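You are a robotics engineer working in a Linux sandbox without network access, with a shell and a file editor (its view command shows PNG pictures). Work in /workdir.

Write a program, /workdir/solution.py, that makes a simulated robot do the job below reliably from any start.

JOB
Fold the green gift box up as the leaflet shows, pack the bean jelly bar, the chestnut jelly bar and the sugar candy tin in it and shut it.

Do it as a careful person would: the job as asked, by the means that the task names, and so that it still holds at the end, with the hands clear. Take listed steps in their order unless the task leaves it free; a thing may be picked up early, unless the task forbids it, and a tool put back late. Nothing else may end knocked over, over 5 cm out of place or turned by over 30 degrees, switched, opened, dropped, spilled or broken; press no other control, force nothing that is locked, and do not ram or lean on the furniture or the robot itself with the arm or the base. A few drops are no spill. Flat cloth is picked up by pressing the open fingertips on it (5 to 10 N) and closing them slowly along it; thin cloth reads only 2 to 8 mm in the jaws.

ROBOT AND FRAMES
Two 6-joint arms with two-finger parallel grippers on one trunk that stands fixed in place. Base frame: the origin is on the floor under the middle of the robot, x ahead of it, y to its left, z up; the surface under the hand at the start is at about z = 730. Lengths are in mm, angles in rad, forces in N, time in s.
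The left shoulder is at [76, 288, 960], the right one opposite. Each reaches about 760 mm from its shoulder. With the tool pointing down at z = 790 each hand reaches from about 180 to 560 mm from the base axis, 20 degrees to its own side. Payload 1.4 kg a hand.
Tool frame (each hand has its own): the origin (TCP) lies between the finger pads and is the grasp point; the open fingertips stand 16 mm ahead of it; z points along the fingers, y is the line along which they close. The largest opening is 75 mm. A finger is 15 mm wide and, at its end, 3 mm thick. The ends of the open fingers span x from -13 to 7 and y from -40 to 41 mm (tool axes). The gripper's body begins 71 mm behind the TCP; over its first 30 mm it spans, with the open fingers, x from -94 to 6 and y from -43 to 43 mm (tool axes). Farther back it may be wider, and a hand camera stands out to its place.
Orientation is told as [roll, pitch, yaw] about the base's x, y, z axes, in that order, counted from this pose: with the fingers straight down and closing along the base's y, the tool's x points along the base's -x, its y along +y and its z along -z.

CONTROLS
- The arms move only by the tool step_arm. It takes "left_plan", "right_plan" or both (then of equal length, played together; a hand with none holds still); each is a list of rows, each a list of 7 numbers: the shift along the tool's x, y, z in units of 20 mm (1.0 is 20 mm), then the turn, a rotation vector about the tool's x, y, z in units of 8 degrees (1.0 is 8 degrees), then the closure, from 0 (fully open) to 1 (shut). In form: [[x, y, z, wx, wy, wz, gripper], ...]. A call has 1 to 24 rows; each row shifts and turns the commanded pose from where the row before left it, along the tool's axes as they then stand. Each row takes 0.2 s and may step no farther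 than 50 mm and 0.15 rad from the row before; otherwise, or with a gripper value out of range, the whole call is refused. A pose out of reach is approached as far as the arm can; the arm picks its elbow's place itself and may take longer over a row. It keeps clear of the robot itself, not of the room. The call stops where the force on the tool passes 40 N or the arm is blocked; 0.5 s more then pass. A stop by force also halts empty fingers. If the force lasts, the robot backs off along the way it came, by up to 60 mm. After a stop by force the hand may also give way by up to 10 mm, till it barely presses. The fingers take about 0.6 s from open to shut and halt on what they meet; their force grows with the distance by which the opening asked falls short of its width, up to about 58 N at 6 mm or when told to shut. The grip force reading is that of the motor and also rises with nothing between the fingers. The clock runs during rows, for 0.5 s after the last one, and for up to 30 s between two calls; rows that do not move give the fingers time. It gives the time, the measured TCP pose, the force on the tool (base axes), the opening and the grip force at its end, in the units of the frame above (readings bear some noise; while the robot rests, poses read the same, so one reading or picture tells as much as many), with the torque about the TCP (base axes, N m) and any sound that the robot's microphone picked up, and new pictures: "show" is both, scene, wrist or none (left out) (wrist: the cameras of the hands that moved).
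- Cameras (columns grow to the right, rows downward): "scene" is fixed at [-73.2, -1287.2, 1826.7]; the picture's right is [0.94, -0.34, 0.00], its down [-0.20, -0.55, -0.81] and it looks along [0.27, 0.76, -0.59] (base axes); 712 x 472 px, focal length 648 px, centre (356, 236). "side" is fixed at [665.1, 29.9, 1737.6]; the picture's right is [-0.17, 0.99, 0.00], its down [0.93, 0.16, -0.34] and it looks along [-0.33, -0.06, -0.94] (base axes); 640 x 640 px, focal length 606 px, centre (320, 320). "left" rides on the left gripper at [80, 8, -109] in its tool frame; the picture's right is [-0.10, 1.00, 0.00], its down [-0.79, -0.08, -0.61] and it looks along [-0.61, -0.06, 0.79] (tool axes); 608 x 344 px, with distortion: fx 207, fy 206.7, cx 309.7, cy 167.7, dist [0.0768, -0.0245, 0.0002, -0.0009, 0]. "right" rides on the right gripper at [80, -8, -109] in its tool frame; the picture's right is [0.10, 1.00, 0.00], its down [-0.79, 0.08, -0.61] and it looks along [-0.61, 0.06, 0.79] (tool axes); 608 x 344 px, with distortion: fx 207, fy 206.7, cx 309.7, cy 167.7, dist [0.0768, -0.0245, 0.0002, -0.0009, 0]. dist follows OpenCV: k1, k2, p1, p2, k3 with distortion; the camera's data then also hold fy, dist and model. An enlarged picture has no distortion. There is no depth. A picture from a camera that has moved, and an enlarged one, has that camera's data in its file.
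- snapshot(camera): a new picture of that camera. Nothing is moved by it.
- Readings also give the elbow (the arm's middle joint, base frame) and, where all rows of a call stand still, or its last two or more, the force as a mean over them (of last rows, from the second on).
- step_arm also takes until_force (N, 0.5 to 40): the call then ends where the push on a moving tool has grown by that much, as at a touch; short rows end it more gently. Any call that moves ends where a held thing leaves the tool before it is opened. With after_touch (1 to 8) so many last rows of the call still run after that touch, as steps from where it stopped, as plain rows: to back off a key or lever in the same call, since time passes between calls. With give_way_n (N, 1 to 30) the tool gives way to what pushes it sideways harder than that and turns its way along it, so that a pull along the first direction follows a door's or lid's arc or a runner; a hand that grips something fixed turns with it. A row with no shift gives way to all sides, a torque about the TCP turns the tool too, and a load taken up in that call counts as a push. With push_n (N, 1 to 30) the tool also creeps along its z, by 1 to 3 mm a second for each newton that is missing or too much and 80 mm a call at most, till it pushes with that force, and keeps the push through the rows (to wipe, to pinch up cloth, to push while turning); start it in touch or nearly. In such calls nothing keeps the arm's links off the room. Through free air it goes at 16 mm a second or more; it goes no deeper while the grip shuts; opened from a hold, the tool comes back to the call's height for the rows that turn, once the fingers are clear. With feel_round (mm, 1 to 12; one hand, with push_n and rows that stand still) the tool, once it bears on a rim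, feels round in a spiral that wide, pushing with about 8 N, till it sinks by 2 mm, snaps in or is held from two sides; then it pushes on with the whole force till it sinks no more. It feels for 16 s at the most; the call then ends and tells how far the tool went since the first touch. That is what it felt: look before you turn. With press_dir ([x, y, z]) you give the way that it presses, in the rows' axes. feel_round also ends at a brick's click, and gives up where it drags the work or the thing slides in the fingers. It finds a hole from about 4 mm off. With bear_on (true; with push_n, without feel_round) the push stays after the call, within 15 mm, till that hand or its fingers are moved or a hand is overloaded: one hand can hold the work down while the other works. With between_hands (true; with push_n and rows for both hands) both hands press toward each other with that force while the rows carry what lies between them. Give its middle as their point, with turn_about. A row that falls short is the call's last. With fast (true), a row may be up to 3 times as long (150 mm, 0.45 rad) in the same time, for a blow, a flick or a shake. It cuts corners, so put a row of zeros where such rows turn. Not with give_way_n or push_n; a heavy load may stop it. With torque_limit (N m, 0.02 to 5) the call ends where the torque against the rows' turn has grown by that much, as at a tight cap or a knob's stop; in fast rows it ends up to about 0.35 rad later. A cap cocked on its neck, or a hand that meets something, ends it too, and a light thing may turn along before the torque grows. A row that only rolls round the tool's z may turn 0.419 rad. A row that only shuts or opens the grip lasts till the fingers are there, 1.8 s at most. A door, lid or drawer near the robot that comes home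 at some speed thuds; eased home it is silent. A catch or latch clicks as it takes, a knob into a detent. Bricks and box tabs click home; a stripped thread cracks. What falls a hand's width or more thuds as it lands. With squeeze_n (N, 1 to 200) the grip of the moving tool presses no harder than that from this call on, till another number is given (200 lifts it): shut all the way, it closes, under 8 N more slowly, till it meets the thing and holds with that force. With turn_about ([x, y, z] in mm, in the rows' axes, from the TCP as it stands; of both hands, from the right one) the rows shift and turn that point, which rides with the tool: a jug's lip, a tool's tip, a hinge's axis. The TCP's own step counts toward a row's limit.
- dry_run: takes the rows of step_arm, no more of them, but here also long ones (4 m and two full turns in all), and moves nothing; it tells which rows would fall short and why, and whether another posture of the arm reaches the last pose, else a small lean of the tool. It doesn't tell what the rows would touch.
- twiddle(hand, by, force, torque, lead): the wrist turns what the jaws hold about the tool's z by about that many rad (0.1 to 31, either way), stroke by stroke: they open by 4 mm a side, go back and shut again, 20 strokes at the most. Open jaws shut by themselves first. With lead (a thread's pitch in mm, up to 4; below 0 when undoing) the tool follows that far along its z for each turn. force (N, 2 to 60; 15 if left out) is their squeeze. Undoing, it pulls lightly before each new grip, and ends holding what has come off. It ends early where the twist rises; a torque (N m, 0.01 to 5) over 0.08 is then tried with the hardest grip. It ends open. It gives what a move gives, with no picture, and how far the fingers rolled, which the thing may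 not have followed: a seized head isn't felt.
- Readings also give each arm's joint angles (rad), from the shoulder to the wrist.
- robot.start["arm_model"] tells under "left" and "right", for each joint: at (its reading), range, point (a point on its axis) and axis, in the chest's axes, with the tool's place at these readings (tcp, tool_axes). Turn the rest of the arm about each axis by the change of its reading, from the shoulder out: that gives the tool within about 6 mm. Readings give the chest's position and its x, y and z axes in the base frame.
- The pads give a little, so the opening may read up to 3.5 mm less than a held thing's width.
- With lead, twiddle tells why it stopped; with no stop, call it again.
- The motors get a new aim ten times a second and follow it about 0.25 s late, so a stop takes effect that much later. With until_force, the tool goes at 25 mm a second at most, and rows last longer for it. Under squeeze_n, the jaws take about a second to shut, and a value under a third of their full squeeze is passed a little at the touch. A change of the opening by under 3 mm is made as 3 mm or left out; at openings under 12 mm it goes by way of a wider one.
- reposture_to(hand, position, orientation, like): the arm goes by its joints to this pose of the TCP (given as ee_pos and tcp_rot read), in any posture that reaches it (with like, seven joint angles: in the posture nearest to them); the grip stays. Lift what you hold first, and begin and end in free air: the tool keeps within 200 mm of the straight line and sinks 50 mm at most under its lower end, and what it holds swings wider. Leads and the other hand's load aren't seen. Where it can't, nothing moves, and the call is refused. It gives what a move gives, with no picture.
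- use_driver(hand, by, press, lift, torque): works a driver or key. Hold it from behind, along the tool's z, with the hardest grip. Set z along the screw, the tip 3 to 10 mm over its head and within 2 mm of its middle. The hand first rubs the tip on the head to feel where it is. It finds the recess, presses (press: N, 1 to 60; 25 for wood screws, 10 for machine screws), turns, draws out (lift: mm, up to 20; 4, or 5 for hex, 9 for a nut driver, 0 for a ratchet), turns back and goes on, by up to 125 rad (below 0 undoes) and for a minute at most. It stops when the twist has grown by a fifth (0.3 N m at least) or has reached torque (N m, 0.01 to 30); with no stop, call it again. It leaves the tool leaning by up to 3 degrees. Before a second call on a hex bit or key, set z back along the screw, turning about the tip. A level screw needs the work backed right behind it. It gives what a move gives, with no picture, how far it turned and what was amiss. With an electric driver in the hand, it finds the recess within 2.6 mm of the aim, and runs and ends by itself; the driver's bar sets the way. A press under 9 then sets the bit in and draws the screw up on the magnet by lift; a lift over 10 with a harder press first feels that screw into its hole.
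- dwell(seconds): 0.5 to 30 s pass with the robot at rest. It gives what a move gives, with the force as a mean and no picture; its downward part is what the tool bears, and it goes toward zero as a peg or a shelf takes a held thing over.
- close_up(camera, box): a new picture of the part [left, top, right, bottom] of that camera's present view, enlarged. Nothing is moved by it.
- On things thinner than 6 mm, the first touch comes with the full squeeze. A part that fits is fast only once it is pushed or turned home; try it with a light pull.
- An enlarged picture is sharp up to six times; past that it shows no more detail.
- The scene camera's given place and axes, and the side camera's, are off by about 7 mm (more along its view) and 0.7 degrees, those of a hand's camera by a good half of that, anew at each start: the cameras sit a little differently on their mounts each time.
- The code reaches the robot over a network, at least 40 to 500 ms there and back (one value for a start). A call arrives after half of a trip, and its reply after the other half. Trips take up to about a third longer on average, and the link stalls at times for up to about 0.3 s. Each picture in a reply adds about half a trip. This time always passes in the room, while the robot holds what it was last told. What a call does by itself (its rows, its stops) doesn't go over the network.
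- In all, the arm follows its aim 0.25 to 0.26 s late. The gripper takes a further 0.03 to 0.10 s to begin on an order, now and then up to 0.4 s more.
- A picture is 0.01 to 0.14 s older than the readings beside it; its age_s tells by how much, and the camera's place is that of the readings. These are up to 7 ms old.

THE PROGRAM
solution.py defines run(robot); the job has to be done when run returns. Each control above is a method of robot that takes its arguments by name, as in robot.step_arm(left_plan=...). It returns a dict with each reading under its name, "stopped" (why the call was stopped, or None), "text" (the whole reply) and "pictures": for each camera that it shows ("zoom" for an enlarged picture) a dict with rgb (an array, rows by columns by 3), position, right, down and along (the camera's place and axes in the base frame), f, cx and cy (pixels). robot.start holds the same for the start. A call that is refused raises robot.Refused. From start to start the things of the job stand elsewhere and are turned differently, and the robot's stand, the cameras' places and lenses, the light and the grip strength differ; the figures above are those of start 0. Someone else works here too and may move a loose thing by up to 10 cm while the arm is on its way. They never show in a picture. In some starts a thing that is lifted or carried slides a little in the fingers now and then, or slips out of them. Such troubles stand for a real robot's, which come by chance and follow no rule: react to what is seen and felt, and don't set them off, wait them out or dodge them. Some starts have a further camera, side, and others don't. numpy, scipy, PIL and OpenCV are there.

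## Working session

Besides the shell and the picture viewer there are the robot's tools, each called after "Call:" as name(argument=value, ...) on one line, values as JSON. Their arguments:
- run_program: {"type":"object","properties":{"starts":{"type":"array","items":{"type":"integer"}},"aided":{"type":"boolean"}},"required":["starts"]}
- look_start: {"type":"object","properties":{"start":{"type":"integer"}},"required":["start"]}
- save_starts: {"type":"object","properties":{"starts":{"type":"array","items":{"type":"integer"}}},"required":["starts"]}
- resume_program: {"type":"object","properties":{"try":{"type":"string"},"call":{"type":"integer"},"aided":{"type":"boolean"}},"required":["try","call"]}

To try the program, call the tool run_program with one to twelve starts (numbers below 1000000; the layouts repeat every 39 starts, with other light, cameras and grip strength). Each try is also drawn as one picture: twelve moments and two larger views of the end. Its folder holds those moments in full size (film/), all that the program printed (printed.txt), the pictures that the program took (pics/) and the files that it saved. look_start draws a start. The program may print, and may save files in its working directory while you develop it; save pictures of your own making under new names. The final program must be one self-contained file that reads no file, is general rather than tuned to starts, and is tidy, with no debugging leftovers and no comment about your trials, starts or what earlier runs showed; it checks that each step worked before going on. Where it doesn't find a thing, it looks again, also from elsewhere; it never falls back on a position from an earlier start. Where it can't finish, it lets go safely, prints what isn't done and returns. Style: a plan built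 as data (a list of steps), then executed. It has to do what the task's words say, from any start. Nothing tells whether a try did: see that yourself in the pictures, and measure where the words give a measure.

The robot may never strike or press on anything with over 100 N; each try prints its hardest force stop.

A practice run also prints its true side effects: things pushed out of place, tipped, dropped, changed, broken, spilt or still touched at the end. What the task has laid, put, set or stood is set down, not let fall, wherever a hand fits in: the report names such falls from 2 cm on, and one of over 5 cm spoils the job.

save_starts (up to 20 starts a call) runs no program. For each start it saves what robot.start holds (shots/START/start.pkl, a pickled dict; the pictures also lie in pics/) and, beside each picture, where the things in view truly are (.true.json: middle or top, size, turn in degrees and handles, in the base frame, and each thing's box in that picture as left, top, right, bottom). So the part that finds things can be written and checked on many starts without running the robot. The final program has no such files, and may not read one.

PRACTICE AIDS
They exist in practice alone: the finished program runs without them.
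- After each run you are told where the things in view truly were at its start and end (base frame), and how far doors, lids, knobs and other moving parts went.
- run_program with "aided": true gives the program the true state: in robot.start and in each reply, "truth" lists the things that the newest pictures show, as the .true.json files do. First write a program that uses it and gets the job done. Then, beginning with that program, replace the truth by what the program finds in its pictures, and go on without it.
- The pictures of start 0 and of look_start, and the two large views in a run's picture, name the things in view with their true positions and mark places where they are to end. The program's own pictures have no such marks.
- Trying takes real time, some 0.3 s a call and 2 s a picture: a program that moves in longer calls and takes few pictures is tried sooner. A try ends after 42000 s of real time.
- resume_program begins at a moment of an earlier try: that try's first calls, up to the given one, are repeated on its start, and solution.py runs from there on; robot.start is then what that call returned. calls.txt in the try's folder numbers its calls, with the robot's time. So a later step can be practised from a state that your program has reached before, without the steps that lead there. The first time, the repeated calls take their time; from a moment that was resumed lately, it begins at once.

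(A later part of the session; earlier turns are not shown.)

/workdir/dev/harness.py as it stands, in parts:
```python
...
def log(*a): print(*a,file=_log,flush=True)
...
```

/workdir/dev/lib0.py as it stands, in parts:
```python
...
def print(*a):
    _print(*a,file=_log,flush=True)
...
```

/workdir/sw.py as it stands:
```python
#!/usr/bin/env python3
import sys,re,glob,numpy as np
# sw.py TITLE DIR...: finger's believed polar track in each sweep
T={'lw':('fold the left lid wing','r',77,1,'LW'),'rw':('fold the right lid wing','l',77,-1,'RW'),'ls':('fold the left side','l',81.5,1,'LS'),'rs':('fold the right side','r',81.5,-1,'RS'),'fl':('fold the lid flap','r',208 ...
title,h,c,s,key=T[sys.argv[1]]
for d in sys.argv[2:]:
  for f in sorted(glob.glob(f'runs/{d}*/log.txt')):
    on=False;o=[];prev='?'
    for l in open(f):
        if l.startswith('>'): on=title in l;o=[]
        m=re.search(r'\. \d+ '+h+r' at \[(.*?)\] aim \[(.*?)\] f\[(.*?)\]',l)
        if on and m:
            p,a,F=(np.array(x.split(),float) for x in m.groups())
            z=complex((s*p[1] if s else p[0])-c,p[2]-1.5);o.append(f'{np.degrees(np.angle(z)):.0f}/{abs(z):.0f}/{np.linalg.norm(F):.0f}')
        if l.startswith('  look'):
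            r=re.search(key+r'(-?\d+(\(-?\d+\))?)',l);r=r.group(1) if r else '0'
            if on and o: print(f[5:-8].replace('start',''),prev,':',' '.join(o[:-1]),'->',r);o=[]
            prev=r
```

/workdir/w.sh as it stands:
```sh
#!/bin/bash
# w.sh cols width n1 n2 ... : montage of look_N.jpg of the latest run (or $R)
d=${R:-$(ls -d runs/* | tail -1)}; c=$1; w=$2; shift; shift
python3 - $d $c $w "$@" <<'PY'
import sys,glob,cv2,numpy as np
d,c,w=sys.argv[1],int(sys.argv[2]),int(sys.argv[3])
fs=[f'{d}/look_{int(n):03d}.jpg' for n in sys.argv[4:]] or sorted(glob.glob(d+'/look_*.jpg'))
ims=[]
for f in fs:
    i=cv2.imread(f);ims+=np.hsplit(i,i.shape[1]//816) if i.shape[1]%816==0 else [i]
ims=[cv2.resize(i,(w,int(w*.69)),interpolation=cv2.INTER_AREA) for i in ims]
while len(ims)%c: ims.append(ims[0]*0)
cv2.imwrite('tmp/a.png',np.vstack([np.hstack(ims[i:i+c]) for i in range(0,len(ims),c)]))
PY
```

```bash
cd /workdir && awk '/> loosen the back wall @406/,/> lay the box within reach @455/' runs/092_start128/log.txt | cut -c1-220; ./sw.py fl 092 2>&1 | cut -c1-200 | head -70
```

```text
> loosen the back wall @406 t1091
      . 408 l at [-18. -83.  54.] aim [-18. -82.  55.] f[0. 0. 0.] F[-0.  1.  1.] g45 | r at [77. -4. 19.] aim [75. -5. 17.] f[0. 0. 0.] F[-1. -0.  1.] g0
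      . 409 r at [81. -8.  1.] aim [75. -5.  3.] f[  0.   0. -14.] F[ 2. -1. 17.] g0
      . 410 l at [-19. -82.  17.] aim [-18. -82.  20.] f[0. 0. 0.] F[-0. -1.  1.] g3 | r at [81. -8.  1.] aim [75. -5.  3.] f[  0.   0. -14.] F[ 1. -1. 17.] g0
      . 412 l at [ 15. -83.  66.] aim [ 21. -82.  71.] f[0. 0. 0.] F[-3. -1. -3.] g3 | r at [81. -8.  1.] aim [75. -5.  3.] f[  0.   0. -14.] F[ 2. -0. 16.] g0
      . 414 l at [-16. -82.  27.] aim [-16. -82.  27.] f[0. 0. 0.] F[-1. -1.  2.] g3 | r at [81. -8.  1.] aim [75. -5.  3.] f[  0.   0. -14.] F[ 1. -1. 15.] g0
      . 416 l at [-12. -82.  66.] aim [-13. -82.  66.] f[0. 0. 0.] F[-1.  0. -0.] g30 | r at [81. -8.  1.] aim [75. -5.  3.] f[  0.   0. -14.] F[ 1. -1. 17.] g0
      . 417 r at [75. -5. 20.] aim [75. -5. 17.] f[0. 0. 0.] F[-2.  2. -4.] g0
  look 420 644/158 [419.  91.] -103 d[ 2. -2.]-1 t0 FW89 WT90 IW90 BW11 LS90 LFE90 LBE94 LW96 RS90 RFE90 RBE94 RW98
> fold the lid flap @420 t1135
      . 422 r at [270.  29.  17.] aim [269.  28.  14.] f[0. 0. 0.] F[-1.  0.  1.] g40 | l at [152. -23.  38.] aim [152. -22.  38.] f[0. 0. 0.] F[-0. -0.  1.] g0
      . 423 r at [234.  28.   4.] aim [231.  28.   4.] f[ 0.  0. -2.] F[ 2. -3.  6.] g40 | l at [152. -23.  38.] aim [152. -22.  38.] f[0. 0. 0.] F[ 1. -0.  1.] g0
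      . 424 l at [150. -28.  -0.] aim [152. -22.   3.] f[  0.   0. -14.] F[-0. -1. 17.] g0
      . 425 r at [212.  33.  28.] aim [227.  28.  11.] f[-3. -0.  2.] F[ 1. -0. -0.] g40 | l at [152. -28.   0.] aim [152. -22.   3.] f[  2.   0. -14.] F[-3. -2. 16.] g0
      . 426 r at [187.  34.  27.] aim [204.  28.  21.] f[-3.  0. -1.] F[ 1. -0.  1.] g40 | l at [152. -28.   0.] aim [152. -22.   3.] f[  2.   0. -14.] F[-3. -2. 17.] g0
      . 428 r at [228.  30.  49.] aim [227.  28.  48.] f[0. 0. 0.] F[-1.  1. -1.] g40 | l at [150. -28.  -0.] aim [152. -22.   3.] f[  0.   0. -14.] F[-1. -1. 17.] g0
      . 429 l at [152. -22.  36.] aim [152. -22.  38.] f[0. 0. 0.] F[ 0.  0. -1.] g0
  look 432 645/196 [419. 122.] -101 d[ 1. -1.]0 t0 FW90 WT90 IW90 BW11 LS91 LFE90 LBE94 LW95 RS90 RFE90 RBE93 RW98
> lay the box within reach @432 t1172
      . 435 l at [-20. -84.  54.] aim [-20. -82.  55.] f[0. 0. 0.] F[ 1. -0.  1.] g45
      . 436 l at [-20. -85.  18.] aim [-20. -82.  20.] f[0. 0. 0.] F[1. 0. 1.] g2
      . 438 l at [  5. -79.  18.] aim [  6. -77.  20.] f[0. 0. 0.] F[-1. -3.  1.] g2
      . 440 l at [  7. -77.  59.] aim [  6. -77.  60.] f[0. 0. 0.] F[ 0.  1. -1.] g30
  look 443 634/159 [417.  95.] -102 d[ 2. -1.]-0 t0 FW89 WT90 IW90 BW11 LS91 LFE90 LBE92 LW95 RS90 RFE90 RBE93 RW98
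> fold the lid flap @443 t1202
      . 445 r at [271.  28.  15.] aim [269.  28.  14.] f[0. 0. 0.] F[-2. -3.  3.] g40 | l at [151. -23.  36.] aim [152. -22.  38.] f[0. 0. 0.] F[-1. -4.  2.] g0
      . 446 r at [234.  28.   4.] aim [231.  28.   4.] f[-0.  0. -2.] F[ 3. -0.  3.] g40 | l at [152. -23.  36.] aim [152. -22.  38.] f[0. 0. 0.] F[-1. -1.  1.] g0
      . 447 l at [151. -27.  -0.] aim [152. -22.   3.] f[ -0.   0. -14.] F[-0. -1. 18.] g0
      . 448 r at [212.  33.  28.] aim [227.  28.  11.] f[-3. -0.  2.] F[ 0. -0. -0.] g40 | l at [152. -27.  -0.] aim [152. -22.   3.] f[  2.   0. -14.] F[-2. -1. 15.] g0
      . 449 r at [186.  34.  27.] aim [204.  28.  21.] f[-3.  0. -1.] F[ 1. -1. -0.] g40 | l at [152. -27.  -0.] aim [152. -22.   3.] f[  2.   0. -14.] F[-3.  0. 16.] g0
      . 451 r at [228.  29.  49.] aim [227.  28.  48.] f[0. 0. 0.] F[ 0.  0. -1.] g40 | l at [151. -27.  -0.] aim [152. -22.   3.] f[ -0.   0. -14.] F[-1.  0. 17.] g0
      . 452 l at [152. -22.  37.] aim [152. -22.  38.] f[0. 0. 0.] F[ 1.  1. -1.] g0
  look 455 651/184 [418. 125.] -101 d[ 2. -1.]-0 t0 FW90 WT90 IW90 BW11 LS91 LFE90 LBE93 LW95 RS90 RFE90 RBE93 RW98
> lay the box within reach @455 t1236
092_100 0 : 11/64/0 4/24/2 14/23/4 27/23/4 66/23/5 99/23/6 123/23/4 -> 68
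092_118 0 : 11/64/0 1/24/2 16/23/4 33/23/4 69/23/5 104/23/5 119/24/4 -> 66
092_120 0 : 12/63/0 -1/25/2 16/24/4 28/24/4 66/23/5 104/24/6 121/25/4 -> 67
092_124 0 : 14/63/0 4/24/2 21/24/4 47/24/4 89/25/5 114/26/4 -> 64
092_127 0 : 12/62/0 -4/23/2 18/21/4 37/21/4 76/21/5 109/24/5 124/25/4 -> 66
092_128 0 : 14/63/0 6/25/2 83/27/4 130/33/3 -> 0
092_128 0 : 12/64/0 6/25/2 83/27/4 132/34/3 -> 0
092_128 0 : 13/63/0 6/25/2 85/29/4 130/33/3 -> 0
092_128 0 : 13/65/0 6/24/2 85/28/4 132/34/3 -> 0
092_128 0 : 14/64/0 6/25/2 85/28/4 134/34/3 -> 0
092_128 0 : 14/63/0 6/24/2 85/28/4 131/35/3 -> 3(0)
092_130 0 : 11/64/0 -1/25/2 13/24/4 27/23/4 56/22/5 107/26/6 126/27/4 -> 72(69)
```

```bash
cd /workdir && R=runs/092_start121 ./w.sh 2 700 259 270 305 416
```

```text
(no output)
```

View /workdir/tmp/a.png

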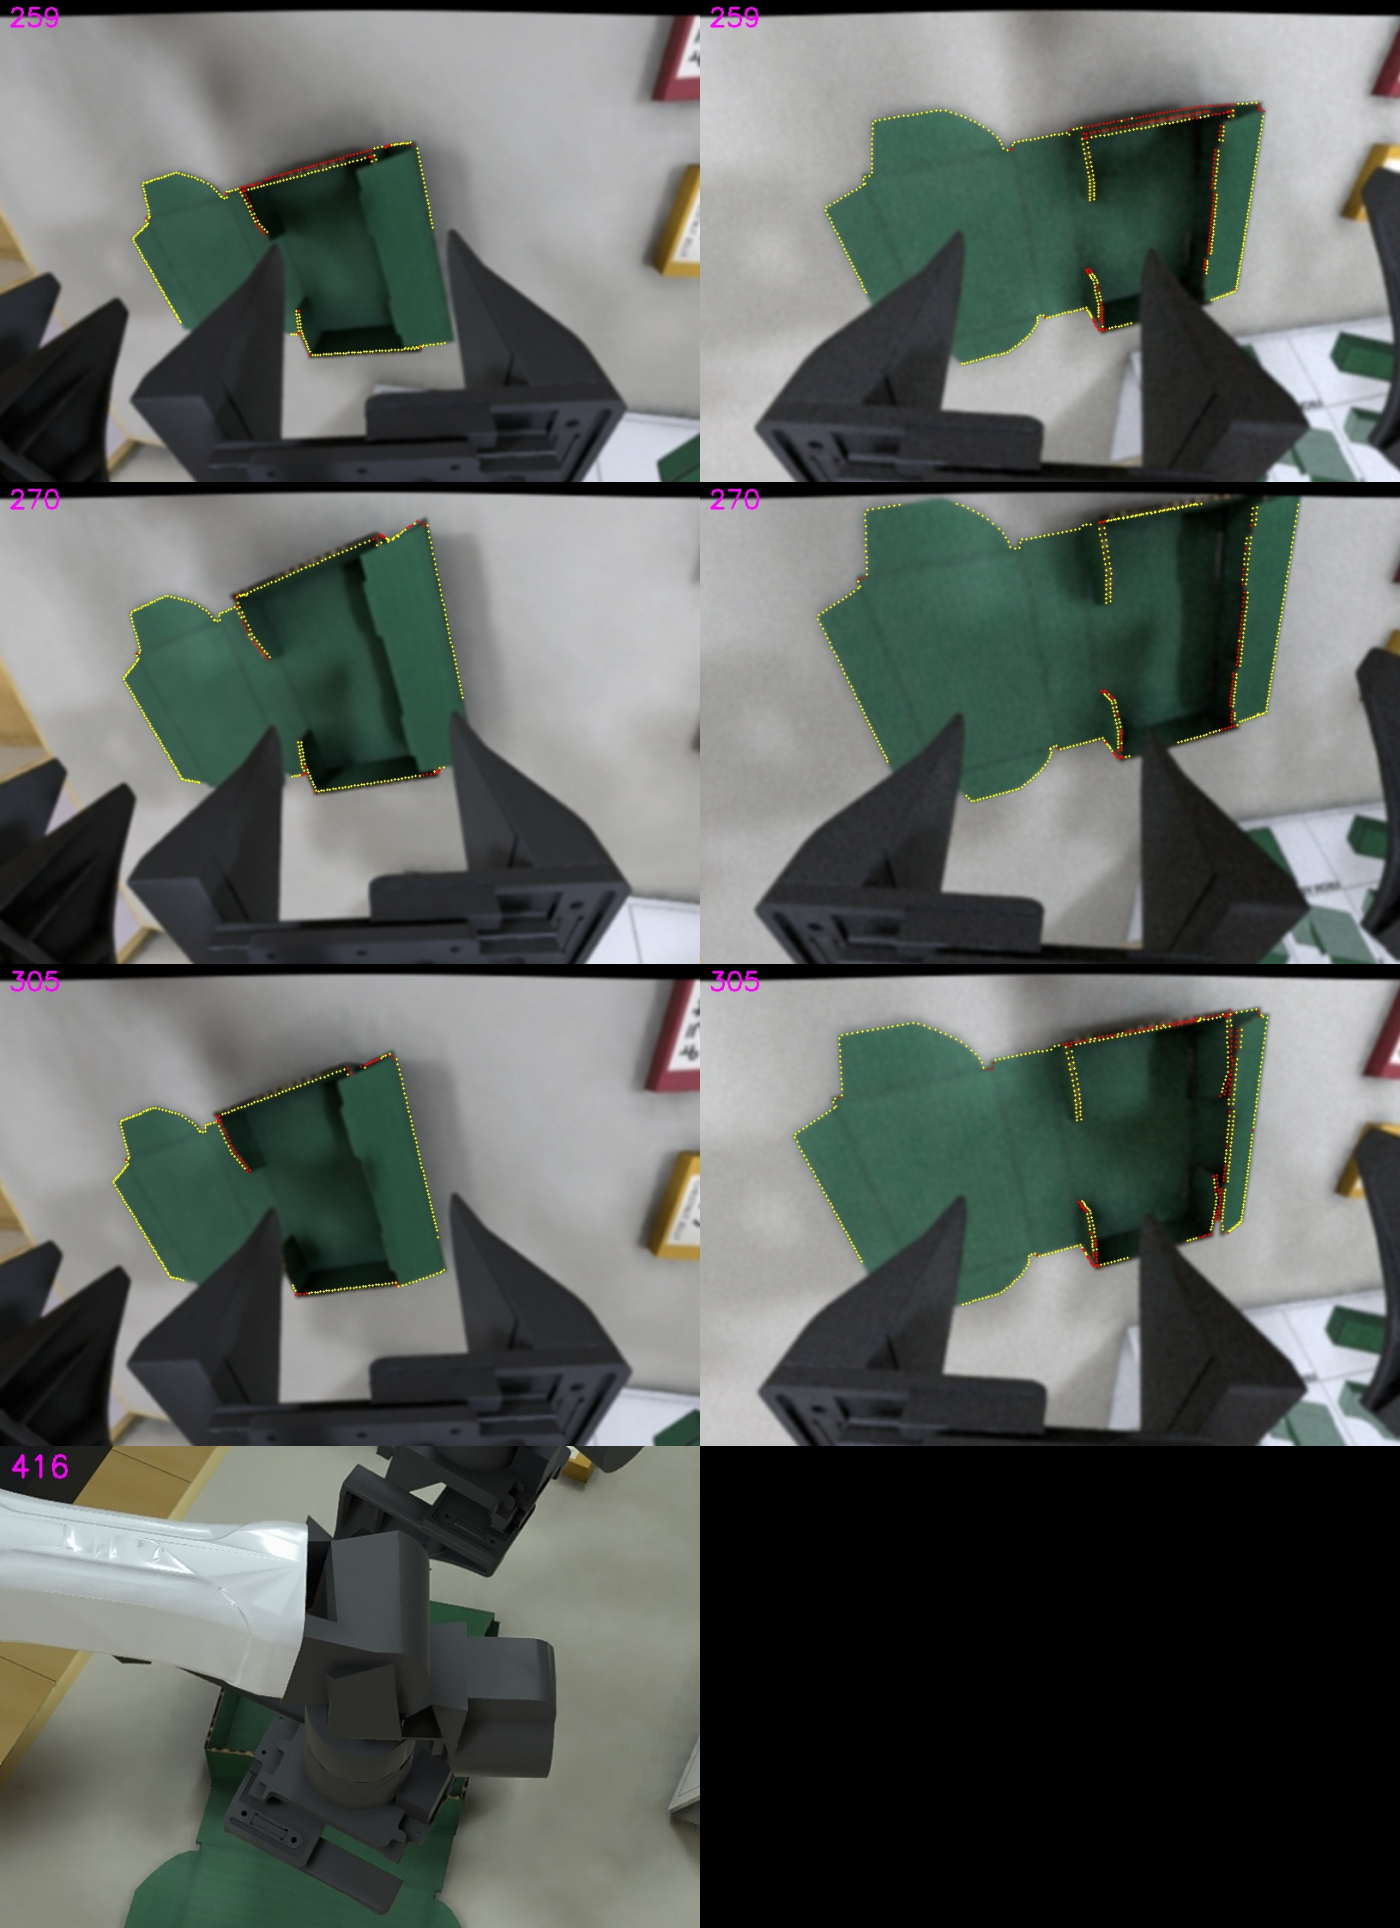

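```bash
cd /workdir && cat src/f_rig.py && sed -n 1,110p src/g_bench.py
```

```text
# ---------------------------------------------------------------- moving and looking

class Halted(Exception):
    """A move was cut short."""


# A place for a point of the tool, with the tool's axes, the jaws' gap and the force to push with.
Aim = namedtuple("Aim", "place axes gap force point")


def aim(base, place, yaw=0.0, lean=(0, 0), gap=0.0, force=(0, 0, 0), finger=0):
    """An aim given in the frame base; lean tips the wrist toward its x and y, finger picks a pad by its side."""
    axes = turn(np.radians([-lean[1], lean[0], 0])) @ rz(yaw) @ DOWN
    return Aim(carry(base, place), base[:3, :3] @ axes, gap, base[:3, :3] @ vec(*force), TIP + (0, finger * gap / 2, 0))


def tool_frame(target):
    return frame(target.place - target.axes @ target.point, target.axes)


def blend(a, b, t):
    mixed = Aim(*(x + (y - x) * t for x, y in zip(a, b)))
    angles = [Rotation.from_matrix(target.axes @ DOWN).as_euler("XYZ") for target in (a, b)]
    return mixed._replace(axes=Rotation.from_euler("XYZ", angles[0] + (angles[1] - angles[0]) * t).as_matrix() @ DOWN)


def raised(target, height):
    """The same aim without its push, at least that high over the table."""
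    return target._replace(place=vec(*target.place[:2], max(target.place[2], TABLE + height)), force=np.zeros(3))


def lifted(target, height):
    return target._replace(place=target.place + height * UP)


def moved(motion, target):
    return target._replace(place=carry(motion, target.place), axes=motion[:3, :3] @ target.axes)


def through(target, place):
    """The same pose, with its force acting through another place."""
    return target._replace(place=place, point=target.point + (place - target.place) @ target.axes)


def row(step, gap):
    return np.r_[step[:3, 3] / 20, np.degrees(rotvec(step[:3, :3])) / 8, np.clip(1 - gap / JAWS, 0, 1)].tolist()


WORLD = frame((0, 0, TABLE))


class Rig:
    """The robot, moved by where its hands truly are."""

    def __init__(self, robot):
        self.robot, self.reply = robot, robot.start
        self.arms = {hand: Arm(hand, robot.start) for hand in HANDS}
        self.aims = {hand: self.reached(hand) for hand in HANDS}
        self.clicks = 0

    def joints(self, hand):
        return backward(hand, read_frame(self.reply, hand))

    def tool(self, hand):
        return self.arms[hand].tool(self.joints(hand))

    def gap(self, hand):
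        return float(np.clip(self.reply[hand + "_grip_width"], 0, JAWS))

    def reached(self, hand):
        T = self.tool(hand)
        return Aim(carry(T, TIP), T[:3, :3], self.gap(hand), np.zeros(3), TIP)

    def eased(self, hand, target):
        """The target, leaned as little as it takes to bring it within the arm's reach."""
        leans = [(0, 0)] + [(size * x, size * y) for size in range(5, 41, 5) for x, y in ((-1, 0), (0, 1), (0, -1), (1, 0))]
        options = (target._replace(axes=turn(np.radians([-y, x, 0])) @ target.axes) for x, y in leans)
        return next((option for option in options if self.room(hand, option) > 1), target)

    def room(self, hand, target):
        return self.arms[hand].room(tool_frame(target), target.force, target.point)

    def motors(self, hand, target):
        return self.arms[hand].motors(tool_frame(target), target.force, target.point)

    def bulk(self, hand, target):
        """The room that an arm takes up at that aim, but for the fingertips."""
        T, points = tool_frame(target), hand_cloud(round(target.gap))
        return np.vstack([carry(T, points[points[:, 2] < -10]), arm_cloud(hand, T)])

    def clearance(self, paths):
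        """How near the arms come to each other between the first and the last but one of these aims; less if the robot would halt."""
        tracks = {hand: [blend(a, b, t) for a, b in zip(path, path[1:-1]) for t in np.linspace(0.15, 0.85, 6)] for hand, path in paths.items()}
        nearest = 30
        for targets in zip(*tracks.values()):
            aims = {**self.aims, **dict(zip(tracks, targets))}
            left, right = (self.bulk(hand, aims[hand]) for hand in HANDS)
            nearest = min(nearest, cKDTree(left).query(right, distance_upper_bound=30)[0].min())
        return round(nearest) - 20 * self.collides(tracks)

    def postures(self, hand, place, force, obstacles):
        """The easy ways for the shut fingers to press on a place while the hand keeps clear of the obstacles, easiest first."""
        tree = cKDTree(obstacles)

        def merit(yaw, lean):
            target = aim(frame(), place, yaw, lean, 0, force)
            target = target._replace(point=TIP - (6, 2, 0) * np.tanh(8 * target.axes[2]))  # the tips' lowest corner
            points = self.bulk(hand, target)
            clear = min(tree.query(points, distance_upper_bound=25)[0].min(), points[:, 2].min() - TABLE, 25)
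            return min(clear - 10, 3 * self.room(hand, target)) + clear / 5 - np.hypot(*lean) / 8 - abs(yaw) / 40, target

        s = HANDS[hand]
        choices = product(s * np.arange(-90, 61, 30), product((-20, -10, 0, 10), s * np.arange(0, 41, 10)))
        options = sorted((merit(*choice) for choice in choices), key=lambda option: -option[0])
        return [target for score, target in options if score > options[0][0] - 18]

    def collides(self, paths):
        """Whether the robot would halt short of these aims to keep clear of itself."""
        plans = {}
        for hand, path in paths.items():
            poses = [self.arms[hand].command] + [forward(hand, self.motors(hand, target)) for target in path]
            plans[hand + "_plan"] = [row(inverse(a) @ b, JAWS) for a, b in zip(poses, poses[1:])]
        try:
            return "would meet" in self.robot.dry_run(**plans)["text"]
        except self.robot.Refused:
            return False

    def row_count(self, hand, a, b, speed):
        swing = np.abs(backward(hand, tool_frame(b)) - backward(hand, tool_frame(a)))
        seconds = max(np.linalg.norm(b.place - a.place) / speed,
                      np.linalg.norm(rotvec(a.axes.T @ b.axes)) / 0.6, swing[5] / 0.6, swing[:3].max() / 0.7,
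                      np.linalg.norm(b.force - a.force) / 15, abs(b.gap - a.gap) / (2 * speed))
        return max(1, int(np.ceil(seconds / 0.2)))

    def rows(self, hand, targets):
        """A row for each target, and the command that holds after each."""
        arm, rows, before = self.arms[hand], [], self.motors(hand, self.aims[hand])
        commands = [arm.command]
        for target in targets:
            q = self.motors(hand, target)
            arm.heading = np.clip(arm.heading + (q - before) / FRICTION, -1, 1)
            step = inverse(commands[-1]) @ forward(hand, q + FRICTION * arm.heading)
            step = frame(capped(step[:3, 3], 49), turn(capped(rotvec(step[:3, :3]), 0.148)))
            rows.append(row(step, target.gap))
            commands.append(commands[-1] @ step)
            before = q
        return rows, commands[1:]

    def move(self, paths, speed=120.0, carrying=False, **options):
        """Take each hand through its aims, together; card that slides out of the jaws, one jolt or a near miss don't end the move."""
        tracks = {hand: [] for hand in paths}
        for stage in zip(*paths.values()):
            starts = [tracks[hand][-1] if tracks[hand] else self.aims[hand] for hand in paths]
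            count = max(self.row_count(*leg, speed) for leg in zip(paths, starts, stage))
            for hand, a, b in zip(paths, starts, stage):
                tracks[hand] += [blend(a, b, (k + 1) / count) for k in range(count)]
        length, done, trouble = len(next(iter(tracks.values()))), 0, 0
        while done < length:
            count = int(np.ceil((length - done) / np.ceil((length - done) / 21)))
            passed, stop, shortfall = self.play({hand: track[done:done + count] for hand, track in tracks.items()}, options)
            trouble += shortfall / 5 + (0 if not stop else 1 if "held thing" in stop else 3 if "passed its limit" in stop else 9)
            if trouble > 5 or stop and carrying:
                raise Halted(stop or "a pose was out of reach")
            done += min(passed, count - bool(stop))

    def play(self, tracks, options):
        """Send one call's worth of aims; returns how many were passed, why the call stopped and by how much it fell short."""
        targets, plans, commands = {}, {}, {}
        for hand, track in tracks.items():
            targets[hand] = aims = [blend(self.aims[hand], track[0], 0.35)] + track
            aims[-1:] = [blend(aims[-2], aims[-1], t) for t in (0.6, 0.9, 1)]
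            plans[hand + "_plan"], commands[hand] = self.rows(hand, aims)
        try:
            self.reply = self.robot.step_arm(**plans, **options)
        except self.robot.Refused as refusal:
            self.reply = {**self.reply, "text": "", "stopped": str(refusal)}
        text, stop = self.reply["text"], self.reply["stopped"]
        self.clicks += "click" in text
        shortfall = sum(float(mm) + 100 * float(rad) for mm, rad in re.findall(r"short by ([\d.]+) mm and ([\d.]+) rad", text))
        last = min(map(int, re.findall(r"(?:stopped in|the arm can:) row (\d+)", text) + [len(aims)])) - 1
        for hand, arm in self.arms.items():
            if hand in tracks:
                self.aims[hand], arm.command = targets[hand][last], commands[hand][last]
            if stop and (hand in tracks or f"{hand} hand" in stop):
                arm.command = read_frame(self.reply, hand)
            arm.adrift |= bool(stop or shortfall and hand in tracks)
        return last if stop else max(last, 1), stop, shortfall

    def anchor(self, hand):
        """In free air, make the robot's own command equal to the one that is kept here."""
        arm = self.arms[hand]
        if arm.adrift or np.linalg.norm((read_frame(self.reply, hand) - arm.command)[:3, 3]) > 6:
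            angles = Rotation.from_matrix(arm.command[:3, :3] @ DOWN).as_euler("xyz")
            try:
                self.reply = self.robot.reposture_to(hand=hand, position=arm.command[:3, 3].tolist(),
                                                     orientation=angles.tolist(), like=self.reply[hand + "_joint angles"])
                arm.adrift = False
            except self.robot.Refused:
                pass

    def wait(self, seconds):
        self.reply = self.robot.dwell(seconds=seconds)
        self.clicks += "click" in self.reply["text"]

    def view(self, hand, margin=3):
        """A picture from that hand's camera, with the hands masked."""
        arm = self.arms[hand]
        view = View(self.robot.snapshot(camera=hand)["pictures"][hand])
        view.hand, view.joints = hand, backward(hand, view.camera @ inverse(arm.read_mount))
        view.camera = arm.tool(view.joints) @ arm.mount()
        for other in HANDS:
            own = other == hand
            pieces = hand_pieces(self.gap(other)) + ([] if own else [corners((-20, 100), (-22, 22), (-150, -95))])
            for piece in pieces:
                view.hide(carry(arm.tool(view.joints) if own else self.tool(other), piece), margin if own else 2 * margin)
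        if self.aims[hand].force.any():
            view.doubt = 3 * view.doubt
        return view


# ---------------------------------------------------------------- the workplace

OTHER = {"left": "right", "right": "left"}
PARKED = ((340, 270, 190), 0, (5, 20))
OVERVIEW = [((300, 190, 170), 0, (28, 0)), PARKED]
LOOKOUTS = [((400, 70, 175), -20, (0, 0)), ((400, 400, 175), 20, (0, 0)), ((480, 220, 175), -75, (-12, 0)),
            ((300, 400, 175), 0, (25, 0)), *OVERVIEW, ((330, -30, 175), -30, (15, 0)), ((520, 330, 175), 0, (-25, 0))]
SURVEY = [((0, 100, 130), 0, (15, 10)), ((-20, 70, 100), -75, (0, -5)),
          ((20, -10, 90), -15, (-20, 30)), ((-10, 50, 100), 55, (5, 25))]
# From overhead, these flaps' angles do not show: the left hand looks at them from low down.
FLAP_VIEWS = {**dict.fromkeys(("left side", "left lid wing"), ((10, 70, 100), 0, (-22, 14))),
              **dict.fromkeys(("right side", "right lid wing"), ((-28, 70, 85), 0, (-8, 14)))}


def patch(us, vs):
    return corners(np.linspace(*us, 40), np.linspace(*vs, 40), [0])


# A place where the box is worked on. Its x is given against that of the table's front edge, so that the flaps on the
# near side lie either well on the table or well over its edge. The fingers need the area of the table, the hands
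# need the room; to find it in front of the leaflet, the place may go back, go right and turn by the leeway.
Station = namedtuple("Station", "fronts xs y yaw area room leeway")
STATIONS = [
    Station((256, 275, 276, 290, 325, 380), (386, 405, 376, 386, 392, 430), 76, -76, patch((-190, 115), (-158, 158)),
            vec((80, 120, 0), (-20, 246, 100), (-51, 247, 105), (-111, 212, 88), (-142, 184, 85)), (35, 130, 0)),
    Station((262, 275, 276, 292, 350, 380), (418, 431, 403, 418, 418, 445), 92, -103,
            np.vstack([patch((-100, 215), (-142, 142)), patch((215, 322), (-10, 72))]),
            vec((12, 148, 98), (-60, 85, 0)), (35, 100, 0)),
    Station((262, 275, 276, 292, 350, 380), (418, 431, 403, 418, 418, 445), 92, -103, patch((-100, 250), (-115, 115)),
            vec((-60, 85, 0), (-184, 136, 106), (-250, 136, 117)), (40, 60, 24)),
]


def sided(hand, base, place, yaw, lean):
    """An aim with open jaws, written for the left hand and mirrored for the right one."""
    s = HANDS[hand]
    return aim(base, vec(*place) * (1, s, 1), s * yaw, (lean[0], s * lean[1]), JAWS)


class Workplace:
    """What is known of the table and the things on it, and the moves that find it out."""

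    def __init__(self, robot):
        self.rig = Rig(robot)
        self.box, self.folds, self.sweets = None, dict(FLAT), {}
        self.front = self.right = self.leaflet = None
        self.stations, self.in_sight = [], False

    @property
    def bench(self):
        """The working frame: under the middle of the floor panel, x toward the left side, y toward the front wall."""
        return level(self.box) @ frame(R=rz(90))

    def at(self, *place_and_posture):
        return aim(self.bench, *place_and_posture)

    def move(self, speed, options=None, **paths):
        self.rig.move(paths, speed, **(options or {}))

    def headroom(self):
        return max(75, blank_cloud(frame(), self.folds)[:, 2].max() + 30)

    def travel(self, **targets):
        """Go up, across above the card and down to the targets, swinging as wide as keeps the hands apart."""
        def route(width):
            paths = {}
            for hand, target in targets.items():
                start, end = (raised(via, self.headroom()) for via in (self.rig.aims[hand], target))
                wide = [via._replace(place=blend(start, end, t).place + (0, width * HANDS[hand], 0))
                        for via, t in ((start, 0.1), (end, 0.9))] if width else [blend(start, end, 0.5)]
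                paths[hand] = [self.rig.eased(hand, via) for via in (start, *wide, end, target)]
            return self.rig.clearance(paths), paths

        routes = []
        for width in (0, 30, 60, 100, 150):
            routes.append(route(width))
            if routes[-1][0] > 14:
                break
        paths = best(routes)[1]
        self.move(160, **{hand: path[:-1] for hand, path in paths.items()})
        if any(path[-1].place[2] < path[-2].place[2] for path in paths.values()):
            self.move(80, **{hand: path[-1:] for hand, path in paths.items()})
        for hand in targets:
            self.rig.anchor(hand)

    def park(self, *hands):
        targets = {hand: sided(hand, WORLD, *PARKED) for hand in hands}
        away = {hand: target for hand, target in targets.items() if not np.allclose(target.place, self.rig.aims[hand].place)}
        if away:
            self.travel(**away)

    def let_go(self):
        """Open the jaws a little and take both hands straight up and away."""
        for _ in range(3):
            self.rig.aims = {hand: self.rig.reached(hand) for hand in HANDS}
            loose = {hand: target._replace(gap=min(JAWS, target.gap + 10)) for hand, target in self.rig.aims.items()}
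            try:
                self.move(50, {"squeeze_n": 200}, **{hand: [target, self.rig.eased(hand, raised(target, 70))]
                                                     for hand, target in loose.items()})
                return self.park(*HANDS)
            except Halted:
                continue

    def survey(self):
        """Find the flat blank, use it as a target to learn where the hands truly are, and map the table."""
        rig, views = self.rig, []
        for lookout in OVERVIEW:
            self.travel(**{hand: sided(hand, WORLD, *lookout) for hand in HANDS})
            views += [rig.view(hand, 10) for hand in HANDS]
        sightings = list(filter(None, (sight_blank(view, search_blank(view)) for view in views)))
```

```bash
cd /workdir && cat dev/harness.py dev/e1.py dev/e9.py rs.sh mk.sh dev/ed.py; for d in runs/08[4-9]* runs/09*; do awk -v d=$d '/^> /{s=$0} /^  look/{ if (s ~ /loosen the back wall/) {bw=$0; sub(/.* BW/,"BW",bw); sub(/ .*/,"",bw); p=$4 $5} if (s ~ /fold the lid flap/ && !n++) {print d, bw, p, $4 $5}}' $d/log.txt; done | awk '{printf "%s %s %s>%s; ", substr($1,6), $2, $3, $4} END{print ""}' | cut -c1-3000
```

```text
# ---- dev harness
import os, pickle, base64, time, traceback
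np.set_printoptions(precision=1,suppress=True,linewidth=200)
_log=open('log.txt','w')
def log(*a): print(*a,file=_log,flush=True)
SHORT={'left side':'LS','right side':'RS','left front ear':'LFE','right front ear':'RFE','left back ear':'LBE','right back ear':'RBE','front wall':'FW','wall top':'WT','inner wall':'IW','back wall':'BW','lid':'LID','lid flap':'FLAP','left lid wing':'LW','right lid wing':'RW'}
STD=('hardest','t:','stops so far','left_','right_','left joints','right joints','chest','truth','picture','Picture')
ZOOM=False;JOB=None;ZOOMS=()
class Spy:
    n=0;truth={};fresh={}
    def __init__(s,r): s._r=r;s.start=r.start;s.Refused=r.Refused
    def __getattr__(s,k):
        def f(**kw):
            try: r=getattr(s._r,k)(**kw)
            except s.Refused as e: log('   !! refused',k,str(e)[:200]);raise
            if k!='dry_run': Spy.n+=1
            if k=='dry_run':
                if 'would meet' in r['text']: log('   dry',re.findall(r'short: row ([\d, ]+)',r['text']))
            elif k not in('snapshot','close_up'):
                for l in r['text'].split('\n'):
                    if not l.startswith(STD): log('   !!',Spy.n,l[:200])
            for t in r.get('truth') or []: Spy.truth[t['name']]=t;Spy.fresh[t['name']]=Spy.n
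            return r
        return f
def show(views,fit):
    ims=[]
    fr=panel_frames(fit.box,fit.folds)
    for v,c in zip(views,fit.cameras):
        im=cv2.resize(np.clip(v.rgb*1.25,0,255).astype(np.uint8),None,fx=2,fy=2,interpolation=cv2.INTER_CUBIC);e=match_edges(v,c,fr,3)
        for q,o in zip(v.project(e.point),e.found&(abs(e.offset)<1.2)): cv2.circle(im,tuple(np.round(q*2+.5).astype(int)),1,(255,255,0) if o else (255,0,0),-1)
        cv2.putText(im,str(Spy.n),(210,30),0,1,(255,0,255),2);ims.append(im[:560,200:1016])
    cv2.imwrite(f'look_{Spy.n:03d}.jpg',np.hstack(ims)[...,::-1])
    tr=lambda n:Spy.truth['green gift box '+n]['now'] if Spy.fresh.get('green gift box '+n,-9)>=Spy.n-len(views) else None
    b=Spy.truth.get('green gift box')
    log(f'  look {Spy.n} {fit.hits.sum()}/{fit.misses.sum()}',fit.box[:2,3].round(),round(yaw_of(fit.box)),b and f"d{(fit.box[:2,3]-b['centre'][:2]).round()}{wrap(yaw_of(fit.box)-b['yaw']-90):.0f} t{b['tilt']}",' '.join(f"{SHORT[n]}{a:.0f}"+(f"({tr(n):.0f})" if tr(n) is not None and abs(tr(n)-a)>2.5 else '') for n,a in fit.folds.items() if abs(a)>2.5 or abs(tr(n) or 0)>2.5))
def pack_views(views): return [{**v.__dict__,'rgb':np.clip(v.rgb+.5,0,255).astype(np.uint8),'excess':0,'green':0,'tints':0,'clear':v.clear>.99} for v in views]
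_track=track_blank
def track_blank(views,box,folds,guesses,firm):
    fit=_track(views,box,folds,guesses,firm);show(views,fit)
    import gzip;pickle.dump((box,pack_views(views),{n:t for n,t in Spy.truth.items()},folds,guesses),gzip.open(f'v_{Spy.n:03d}.pkl','wb',1))
    return fit
def where(job,h):
    r=job.rig;a=r.aims[h];I=inverse(job.box)
    return f"{h[0]} at {carry(I,carry(r.tool(h),a.point)).round()} aim {carry(I,a.place).round()} f{(I[:3,:3]@a.force).round()} F{(I[:3,:3]@r.reply[h+'_contact_force']).round()} g{r.gap(h):.0f}"
_move=Workplace.move
def move(self,speed,options=None,**paths):
    _move(self,speed,options,**paths)
    if speed<160:
        log('      .',Spy.n,' | '.join(where(self,h) for h in paths))
        if ZOOM: zoom(self)
Workplace.move=move
_notice=Workplace.notice
def notice(self,views,nearby=None):
    old=dict(self.sweets);_notice(self,views,nearby)
    if len(views)==1 and not os.path.exists(f'look_{Spy.n:03d}.jpg'): cv2.imwrite(f'look_{Spy.n:03d}.jpg',np.clip(views[0].rgb[...,::-1],0,255).astype(np.uint8))
    for name,p in self.sweets.items():
        t=Spy.truth.get(name)
        if p is not old.get(name): log('  sweet',Spy.n,name[:5],p[:2,3].round(),round(yaw_of(p)),'bench',carry(inverse(self.bench),p[:3,3])[:2].round(),t and ((p[:2,3]-t['centre'][:2]).round(),round(wrap(yaw_of(p)-t['yaw'],180)),t['tilt'],t['centre'][2]))
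        elif name==nearby: log('  sweet',Spy.n,name[:5],'UNSEEN')
Workplace.notice=notice
_init=Halted.__init__
def _halt(s,*a): _init(s,*a);log('   HALT',Spy.n,*a)
Halted.__init__=_halt
_take=take
def take(job,step):
    global ZOOM
    log(f"> {step.title} @{Spy.n} t{job.rig.reply['t']:.0f}");ck(job);ZOOM=step.title.startswith(ZOOMS)
    _take(job,step)
    if step.title=='find the box' and job.box is not None:
        log('  table',job.front,job.right,'leaflet',job.leaflet is not None and (job.leaflet[:2,3],round(yaw_of(job.leaflet))),'box',job.box[:2,3].round(),round(yaw_of(job.box)),'stations',[p[:2,3] for p in job.stations],[p[:2,3].round() for p in job.sweets.values()])
def ck(job):
    rig=dict(job.rig.__dict__)
    rig['arms']={h:dict(a.__dict__) for h,a in rig['arms'].items()};rig['aims']={h:tuple(a) for h,a in rig['aims'].items()};rig['reply']={k:v for k,v in rig['reply'].items() if k not in('pictures','truth')};rig.pop('robot')
    pickle.dump((Spy.n,rig,{k:v for k,v in job.__dict__.items() if k!='rig'}),open(f'ck_{Spy.n:03d}.pkl','wb'))
def begin(robot):
    if not CK: job=Job(Spy(robot));job.stage=0;return job
    import zlib
    Spy.n,rig,d=pickle.loads(zlib.decompress(base64.b64decode(CK)))
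    sp=Spy(robot);sp.start=dict(rig['reply'],pictures={h:dict(position=[0,0,0],right=[1,0,0],down=[0,1,0],along=[0,0,1]) for h in HANDS})
    job=Job(sp);job.__dict__.update(d)
    for h,a in rig.pop('arms').items(): job.rig.arms[h].__dict__.update(a)
    rig['aims']={h:Aim(*a) for h,a in rig['aims'].items()};job.rig.__dict__.update(rig)
    if type(robot).__name__=='Mock': robot.attach(job)
    return job
def stages(job,last=99):
    try:
        for job.stage in range(job.stage,min(last+1,len(PLAN))):
            f=complete(job,PLAN[job.stage])
            if f: log('FAILED',f.title);print('FAILED',f.title);break
    except Exception: log(traceback.format_exc());print('CRASH')
    ck(job);log(f"END @{Spy.n} t{job.rig.reply['t']:.0f}")
    if job.box is not None: zoom(job)
_cams={}
def zoom(job,cam="scene",at=(0,0,30),half=220):
    if cam not in _cams: _cams[cam]=View(job.rig.robot.snapshot(camera=cam)['pictures'][cam])
    v=_cams[cam];P=carry(job.box,at);uv=v.pixels(P);k=half*v.focal[0]/carry(inverse(v.camera),P)[2];H,W=v.clear.shape
    r=job.rig.robot.close_up(camera=cam,box=[int(max(0,uv[0]-k)),int(max(0,uv[1]-k*.7)),int(min(W,uv[0]+k)),int(min(H,uv[1]+k*.7))])
    im=r['pictures']['zoom']['rgb'][...,::-1].copy();cv2.putText(im,str(Spy.n),(10,30),0,1,(255,0,255),2);cv2.imwrite(f'look_{Spy.n:03d}.jpg',im)
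    b=Spy.truth.get('green gift box')
    log('  zoom',Spy.n,b and (b['centre'],b['yaw']+90,b['tilt']),' '.join(f"{SHORT[n[15:]]}{t['now']:.0f}" for n,t in Spy.truth.items() if abs(t.get('now',0))>1.5 and Spy.fresh[n]==Spy.n))
ang=lambda n:Spy.truth['green gift box '+n]['now']
ZOOMS=('shut','press')
def run(robot):
    job=begin(robot);stages(job)
    job.rig.wait(20);zoom(job)
ZOOMS=()
def run(robot):
    job=begin(robot);rig=job.rig;rig.wait(0.5)
    for h,a in rig.arms.items(): a.command=read_frame(rig.reply,h);a.adrift=True;rig.anchor(h)
    rig.aims={h:rig.reached(h) for h in HANDS}
    stages(job,1)
#!/bin/bash
# rs.sh DIR N [dev file]: build a resume at checkpoint N and print the call number to give
./mk.sh ${3:-dev/e1.py} runs/$1/ck_$(printf %03d $2).pkl 2>/dev/null
awk -v n=$2 '$4!="dry_run"{k++} k==n{print "resume call",$1,$4; exit}' runs/$1/calls.txt
#!/bin/bash
# mk.sh dev/xN.py [ck.pkl]
{ cat src/[a-y]_*.py dev/harness.py; python3 - "$2" <<'PY'
import sys,base64,zlib,pickle
f=sys.argv[1]
print('CK=',repr(base64.b64encode(zlib.compress(open(f,'rb').read())) if f else None))
if f: print('resume at',f.split('/')[1],pickle.load(open(f,'rb'))[0],file=sys.stderr)
PY
cat $1; } > solution.py; python3 -m py_compile solution.py
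def sub(f,*pairs):
    import glob
    p=glob.glob(f'/workdir/src/{f}*.py')[0] if '/' not in f else '/workdir/'+f;s=open(p).read()
    for a,b in zip(pairs[::2],pairs[1::2]):
        if isinstance(a,tuple):
            assert s.count(a[0])==1,(s.count(a[0]),a[0]);i=s.index(a[0]);j=s.index(a[1],i+1) if a[1] else len(s);s=s[:i]+b+s[j:]
        else:
            assert s.count(a)==1,(s.count(a),a);s=s.replace(a,b)
    open(p,'w').write(s)
084_start20 BW10 [417.91.]>[417.92.]; 087_start23 BW4 [420.90.]>[419.93.]; 087_start40 BW6 [423.94.]>[422.95.]; 087_start44 BW7 [417.91.]>[416.92.]; 087_start45 BW7 [426.92.]>[425.94.]; 087_start47 BW7 [414.92.]>[414.92.]; 087_start48 BW11 [416.95.]>[415.96.]; 087_start51 BW6 [420.95.]>[419.95.]; 087_start53 BW7 [422.91.]>[421.91.]; 088_start39 BW10 [423.92.]>[423.93.]; 088_start42 BW7(10) [421.91.]>[420.92.]; 088_start49 BW6 [425.89.]>[423.91.]; 088_start55 BW6 [416.92.]>[415.93.]; 088_start57 BW8(10) [422.90.]>[421.90.]; 088_start59 BW10 [416.93.]>[416.94.]; 088_start60 BW5 [403.96.]>[402.97.]; 091_start80 BW4 [415.95.]>[414.95.]; 091_start87 BW6 [417.93.]>[415.97.]; 091_start99 BW6 [400.94.]>[399.97.]; 092_start100 BW7 [417.94.]>[416.95.]; 092_start118 BW6(10) [416.91.]>[415.92.]; 092_start120 BW6 [418.91.]>[417.93.]; 092_start124 BW12 [417.92.]>[416.93.]; 092_start127 BW7(10) [422.91.]>[421.93.]; 092_start128 BW11 [419.91.]>[419.122.]; 092_start130 BW6 [418.91.]>[416.91.]; 
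```

```bash
cd /workdir && cat > tmp/rl.py <<'E'
import glob,re,sys
for d in sorted(sum([glob.glob(f'runs/{p}*') for p in sys.argv[1:]],[])):
    try: L=open(d+'/log.txt').read().split('\n')
    except: continue
    i=next((k for k,l in enumerate(L) if l.startswith('> roll')),None)
    if i is None: continue
    j=next(k for k in range(i+1,len(L)) if L[k].startswith('  look'))
    B=L[i:j]
    ls=[re.search(r'l at \[(.*?)\] aim \[(.*?)\] f\[(.*?)\] F\[(.*?)\] g(\d+)',l) for l in B]
    ls=[m for m in ls if m]
    f=lambda s:','.join(str(round(float(x))) for x in s.split())
    rs=[re.search(r'^      \. \d+ r at \[(.*?)\] aim \[(.*?)\] f\[(.*?)\] F\[(.*?)\] g(\d+)',l) for l in B]
    rs=[m for m in rs if m and float(m[2].split()[2])==46]
    ck=[k for k,l in enumerate(B) if 'click' in l]
    print(d[5:].replace('_start',':'),' '.join(f"{f(m[1])}g{m[5]}" for m in ls[3:6]),'H' if any('held' in l for l in B) else '-','press',[f(m[1]).split(',')[2] for m in rs][:4],'click' if ck else '', re.sub(r' (LS|RS|.[FB]E|.W\d+\(?\d*\)?$)\S*','',L[j][16:].split(' t')[0]))
E
python3 tmp/rl.py 087 088 091 092
```

```text
087:23 -37,0,9g27 -51,44,13g9 -51,44,13g9 H press ['43', '42'] click 11 [380.  68.] -75 d[-18.  -2.]0
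087:40 -37,4,10g26 -50,48,14g9 -50,48,14g9 - press ['42'] click 23 [389.  73.] -71 d[-2. -1.]-0
087:44 -40,0,11g27 -52,45,15g9 -52,44,15g9 H press ['43', '43'] click 27 [390.  76.] -73 d[ 1. -3.]1
087:45 -38,0,11g27 -51,44,16g9 -51,44,16g9 - press ['43', '42'] click 24 [392.  66.] -75 d[1. 2.]0
087:47 -41,-1,11g26 -54,41,13g9 -55,41,13g9 - press ['1', '1', '1'] click 10 [434. -25.] -75 d[ 1. -5.]-0
087:48 -36,1,8g24 -49,44,14g9 -50,44,14g9 H press ['39'] click 2 [388.  17.] -76 d[-18.  -3.]-0
087:51 -37,1,12g25 -49,45,15g9 -49,45,15g9 - press ['42'] click 51 [396.  67.] -74 d[-8. -0.]-0
087:53 -37,0,6g27 -49,42,11g9 -49,42,11g9 H press ['41'] click 6 [390.  72.] -73 d[14.  2.]1
088:39 -36,-1,8g26 -50,43,11g9 -50,43,11g9 H press ['44'] click 30 [398.  71.] -72 d[21.  3.]1
088:42 -38,1,10g27 -51,44,14g8 -51,44,14g8 H press ['42'] click 25 [393.  69.] -73 d[ 8. -3.]-1
088:49 -41,-2,11g27 -54,42,14g8 -54,42,14g8 - press ['39'] click 5 [416.  78.] -79 d[ 8. -1.]1
088:55 -39,0,12g24 -53,45,14g9 -53,45,14g9 H press ['1', '1', '1', '1']  60 [436. -30.] -78 d[-10.   1.]-0
088:57 -38,0,9g24 -53,42,11g9 -53,42,11g9 H press ['40', '35', '35', '34']  68 [461.  82.] -76 d[2. 1.]0
088:59 -36,-2,10g27 -49,43,14g9 -49,43,14g9 - press ['45'] click 4 [397.  73.] -74 d[-0. -5.]-0
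088:60 -40,-1,11g25 -53,43,12g9 -53,43,12g9 H press ['1', '1', '1', '1']  13 [417. -29.] -75 d[0. 1.]0
091:80 -41,-1,5g24 -40,-1,10g26 -54,45,13g9 H press ['-1', '-1', '-1', '-1']  15 [438.   4.] -73 d[5. 4.]0
091:87 -36,0,4g24 -39,0,11g24 -53,44,14g9 H press ['0', '-1', '0', '0']  33 [430.  40.] -74 d[-17.  -3.]-0
091:94 -37,-3,22g24 -36,-2,26g27 -49,42,31g9 H press ['42'] click 59 [392. -49.] -72 d[-10.   1.]1
091:99 -37,1,4g25 -40,1,9g27 -52,45,16g9 - press ['44', '43'] click 32 [384. -47.] -76 d[-0.  2.]0
092:100 -36,0,6g25 -38,1,9g27 -50,45,13g9 - press ['42', '42', '41'] click 01 [386.  70.] -70 d[-7. -1.]-0
092:118 -37,-1,3g25 -38,-3,10g27 -51,42,14g9 - press ['42'] click 47 [391.  68.] -76 d[-2. -1.]0
092:120 -38,-2,4g25 -40,-1,11g24 -52,43,15g9 - press ['43'] click 37 [396.  74.] -73 d[ 7. -3.]-1
092:121 -38,0,4g25 -39,0,10g26 -53,44,14g9 H press []  24 [444.  96.] -78 d[-9.  0.]0
092:124 -37,1,3g25 -39,0,10g26 -51,44,13g9 - press ['43', '43'] click 0 [391.  65.] -75 d[ 4. -4.]0
092:127 -38,-1,5g25 -39,-1,8g27 -52,44,14g9 - press ['39'] click 9 [415.  73.] -79 d[ 6. -2.]-0
092:128 -38,-1,8g25 -39,0,10g24 -54,45,14g9 H press ['35', '34', '33', '33']  72 [400.  97.] -71 d[ 4. -2.]-0
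092:130 -36,2,8g24 -38,1,10g26 -53,43,12g9 H press ['13', '13', '14', '0']  55 [432.  88.] -74 d[-3.  3.]1
```

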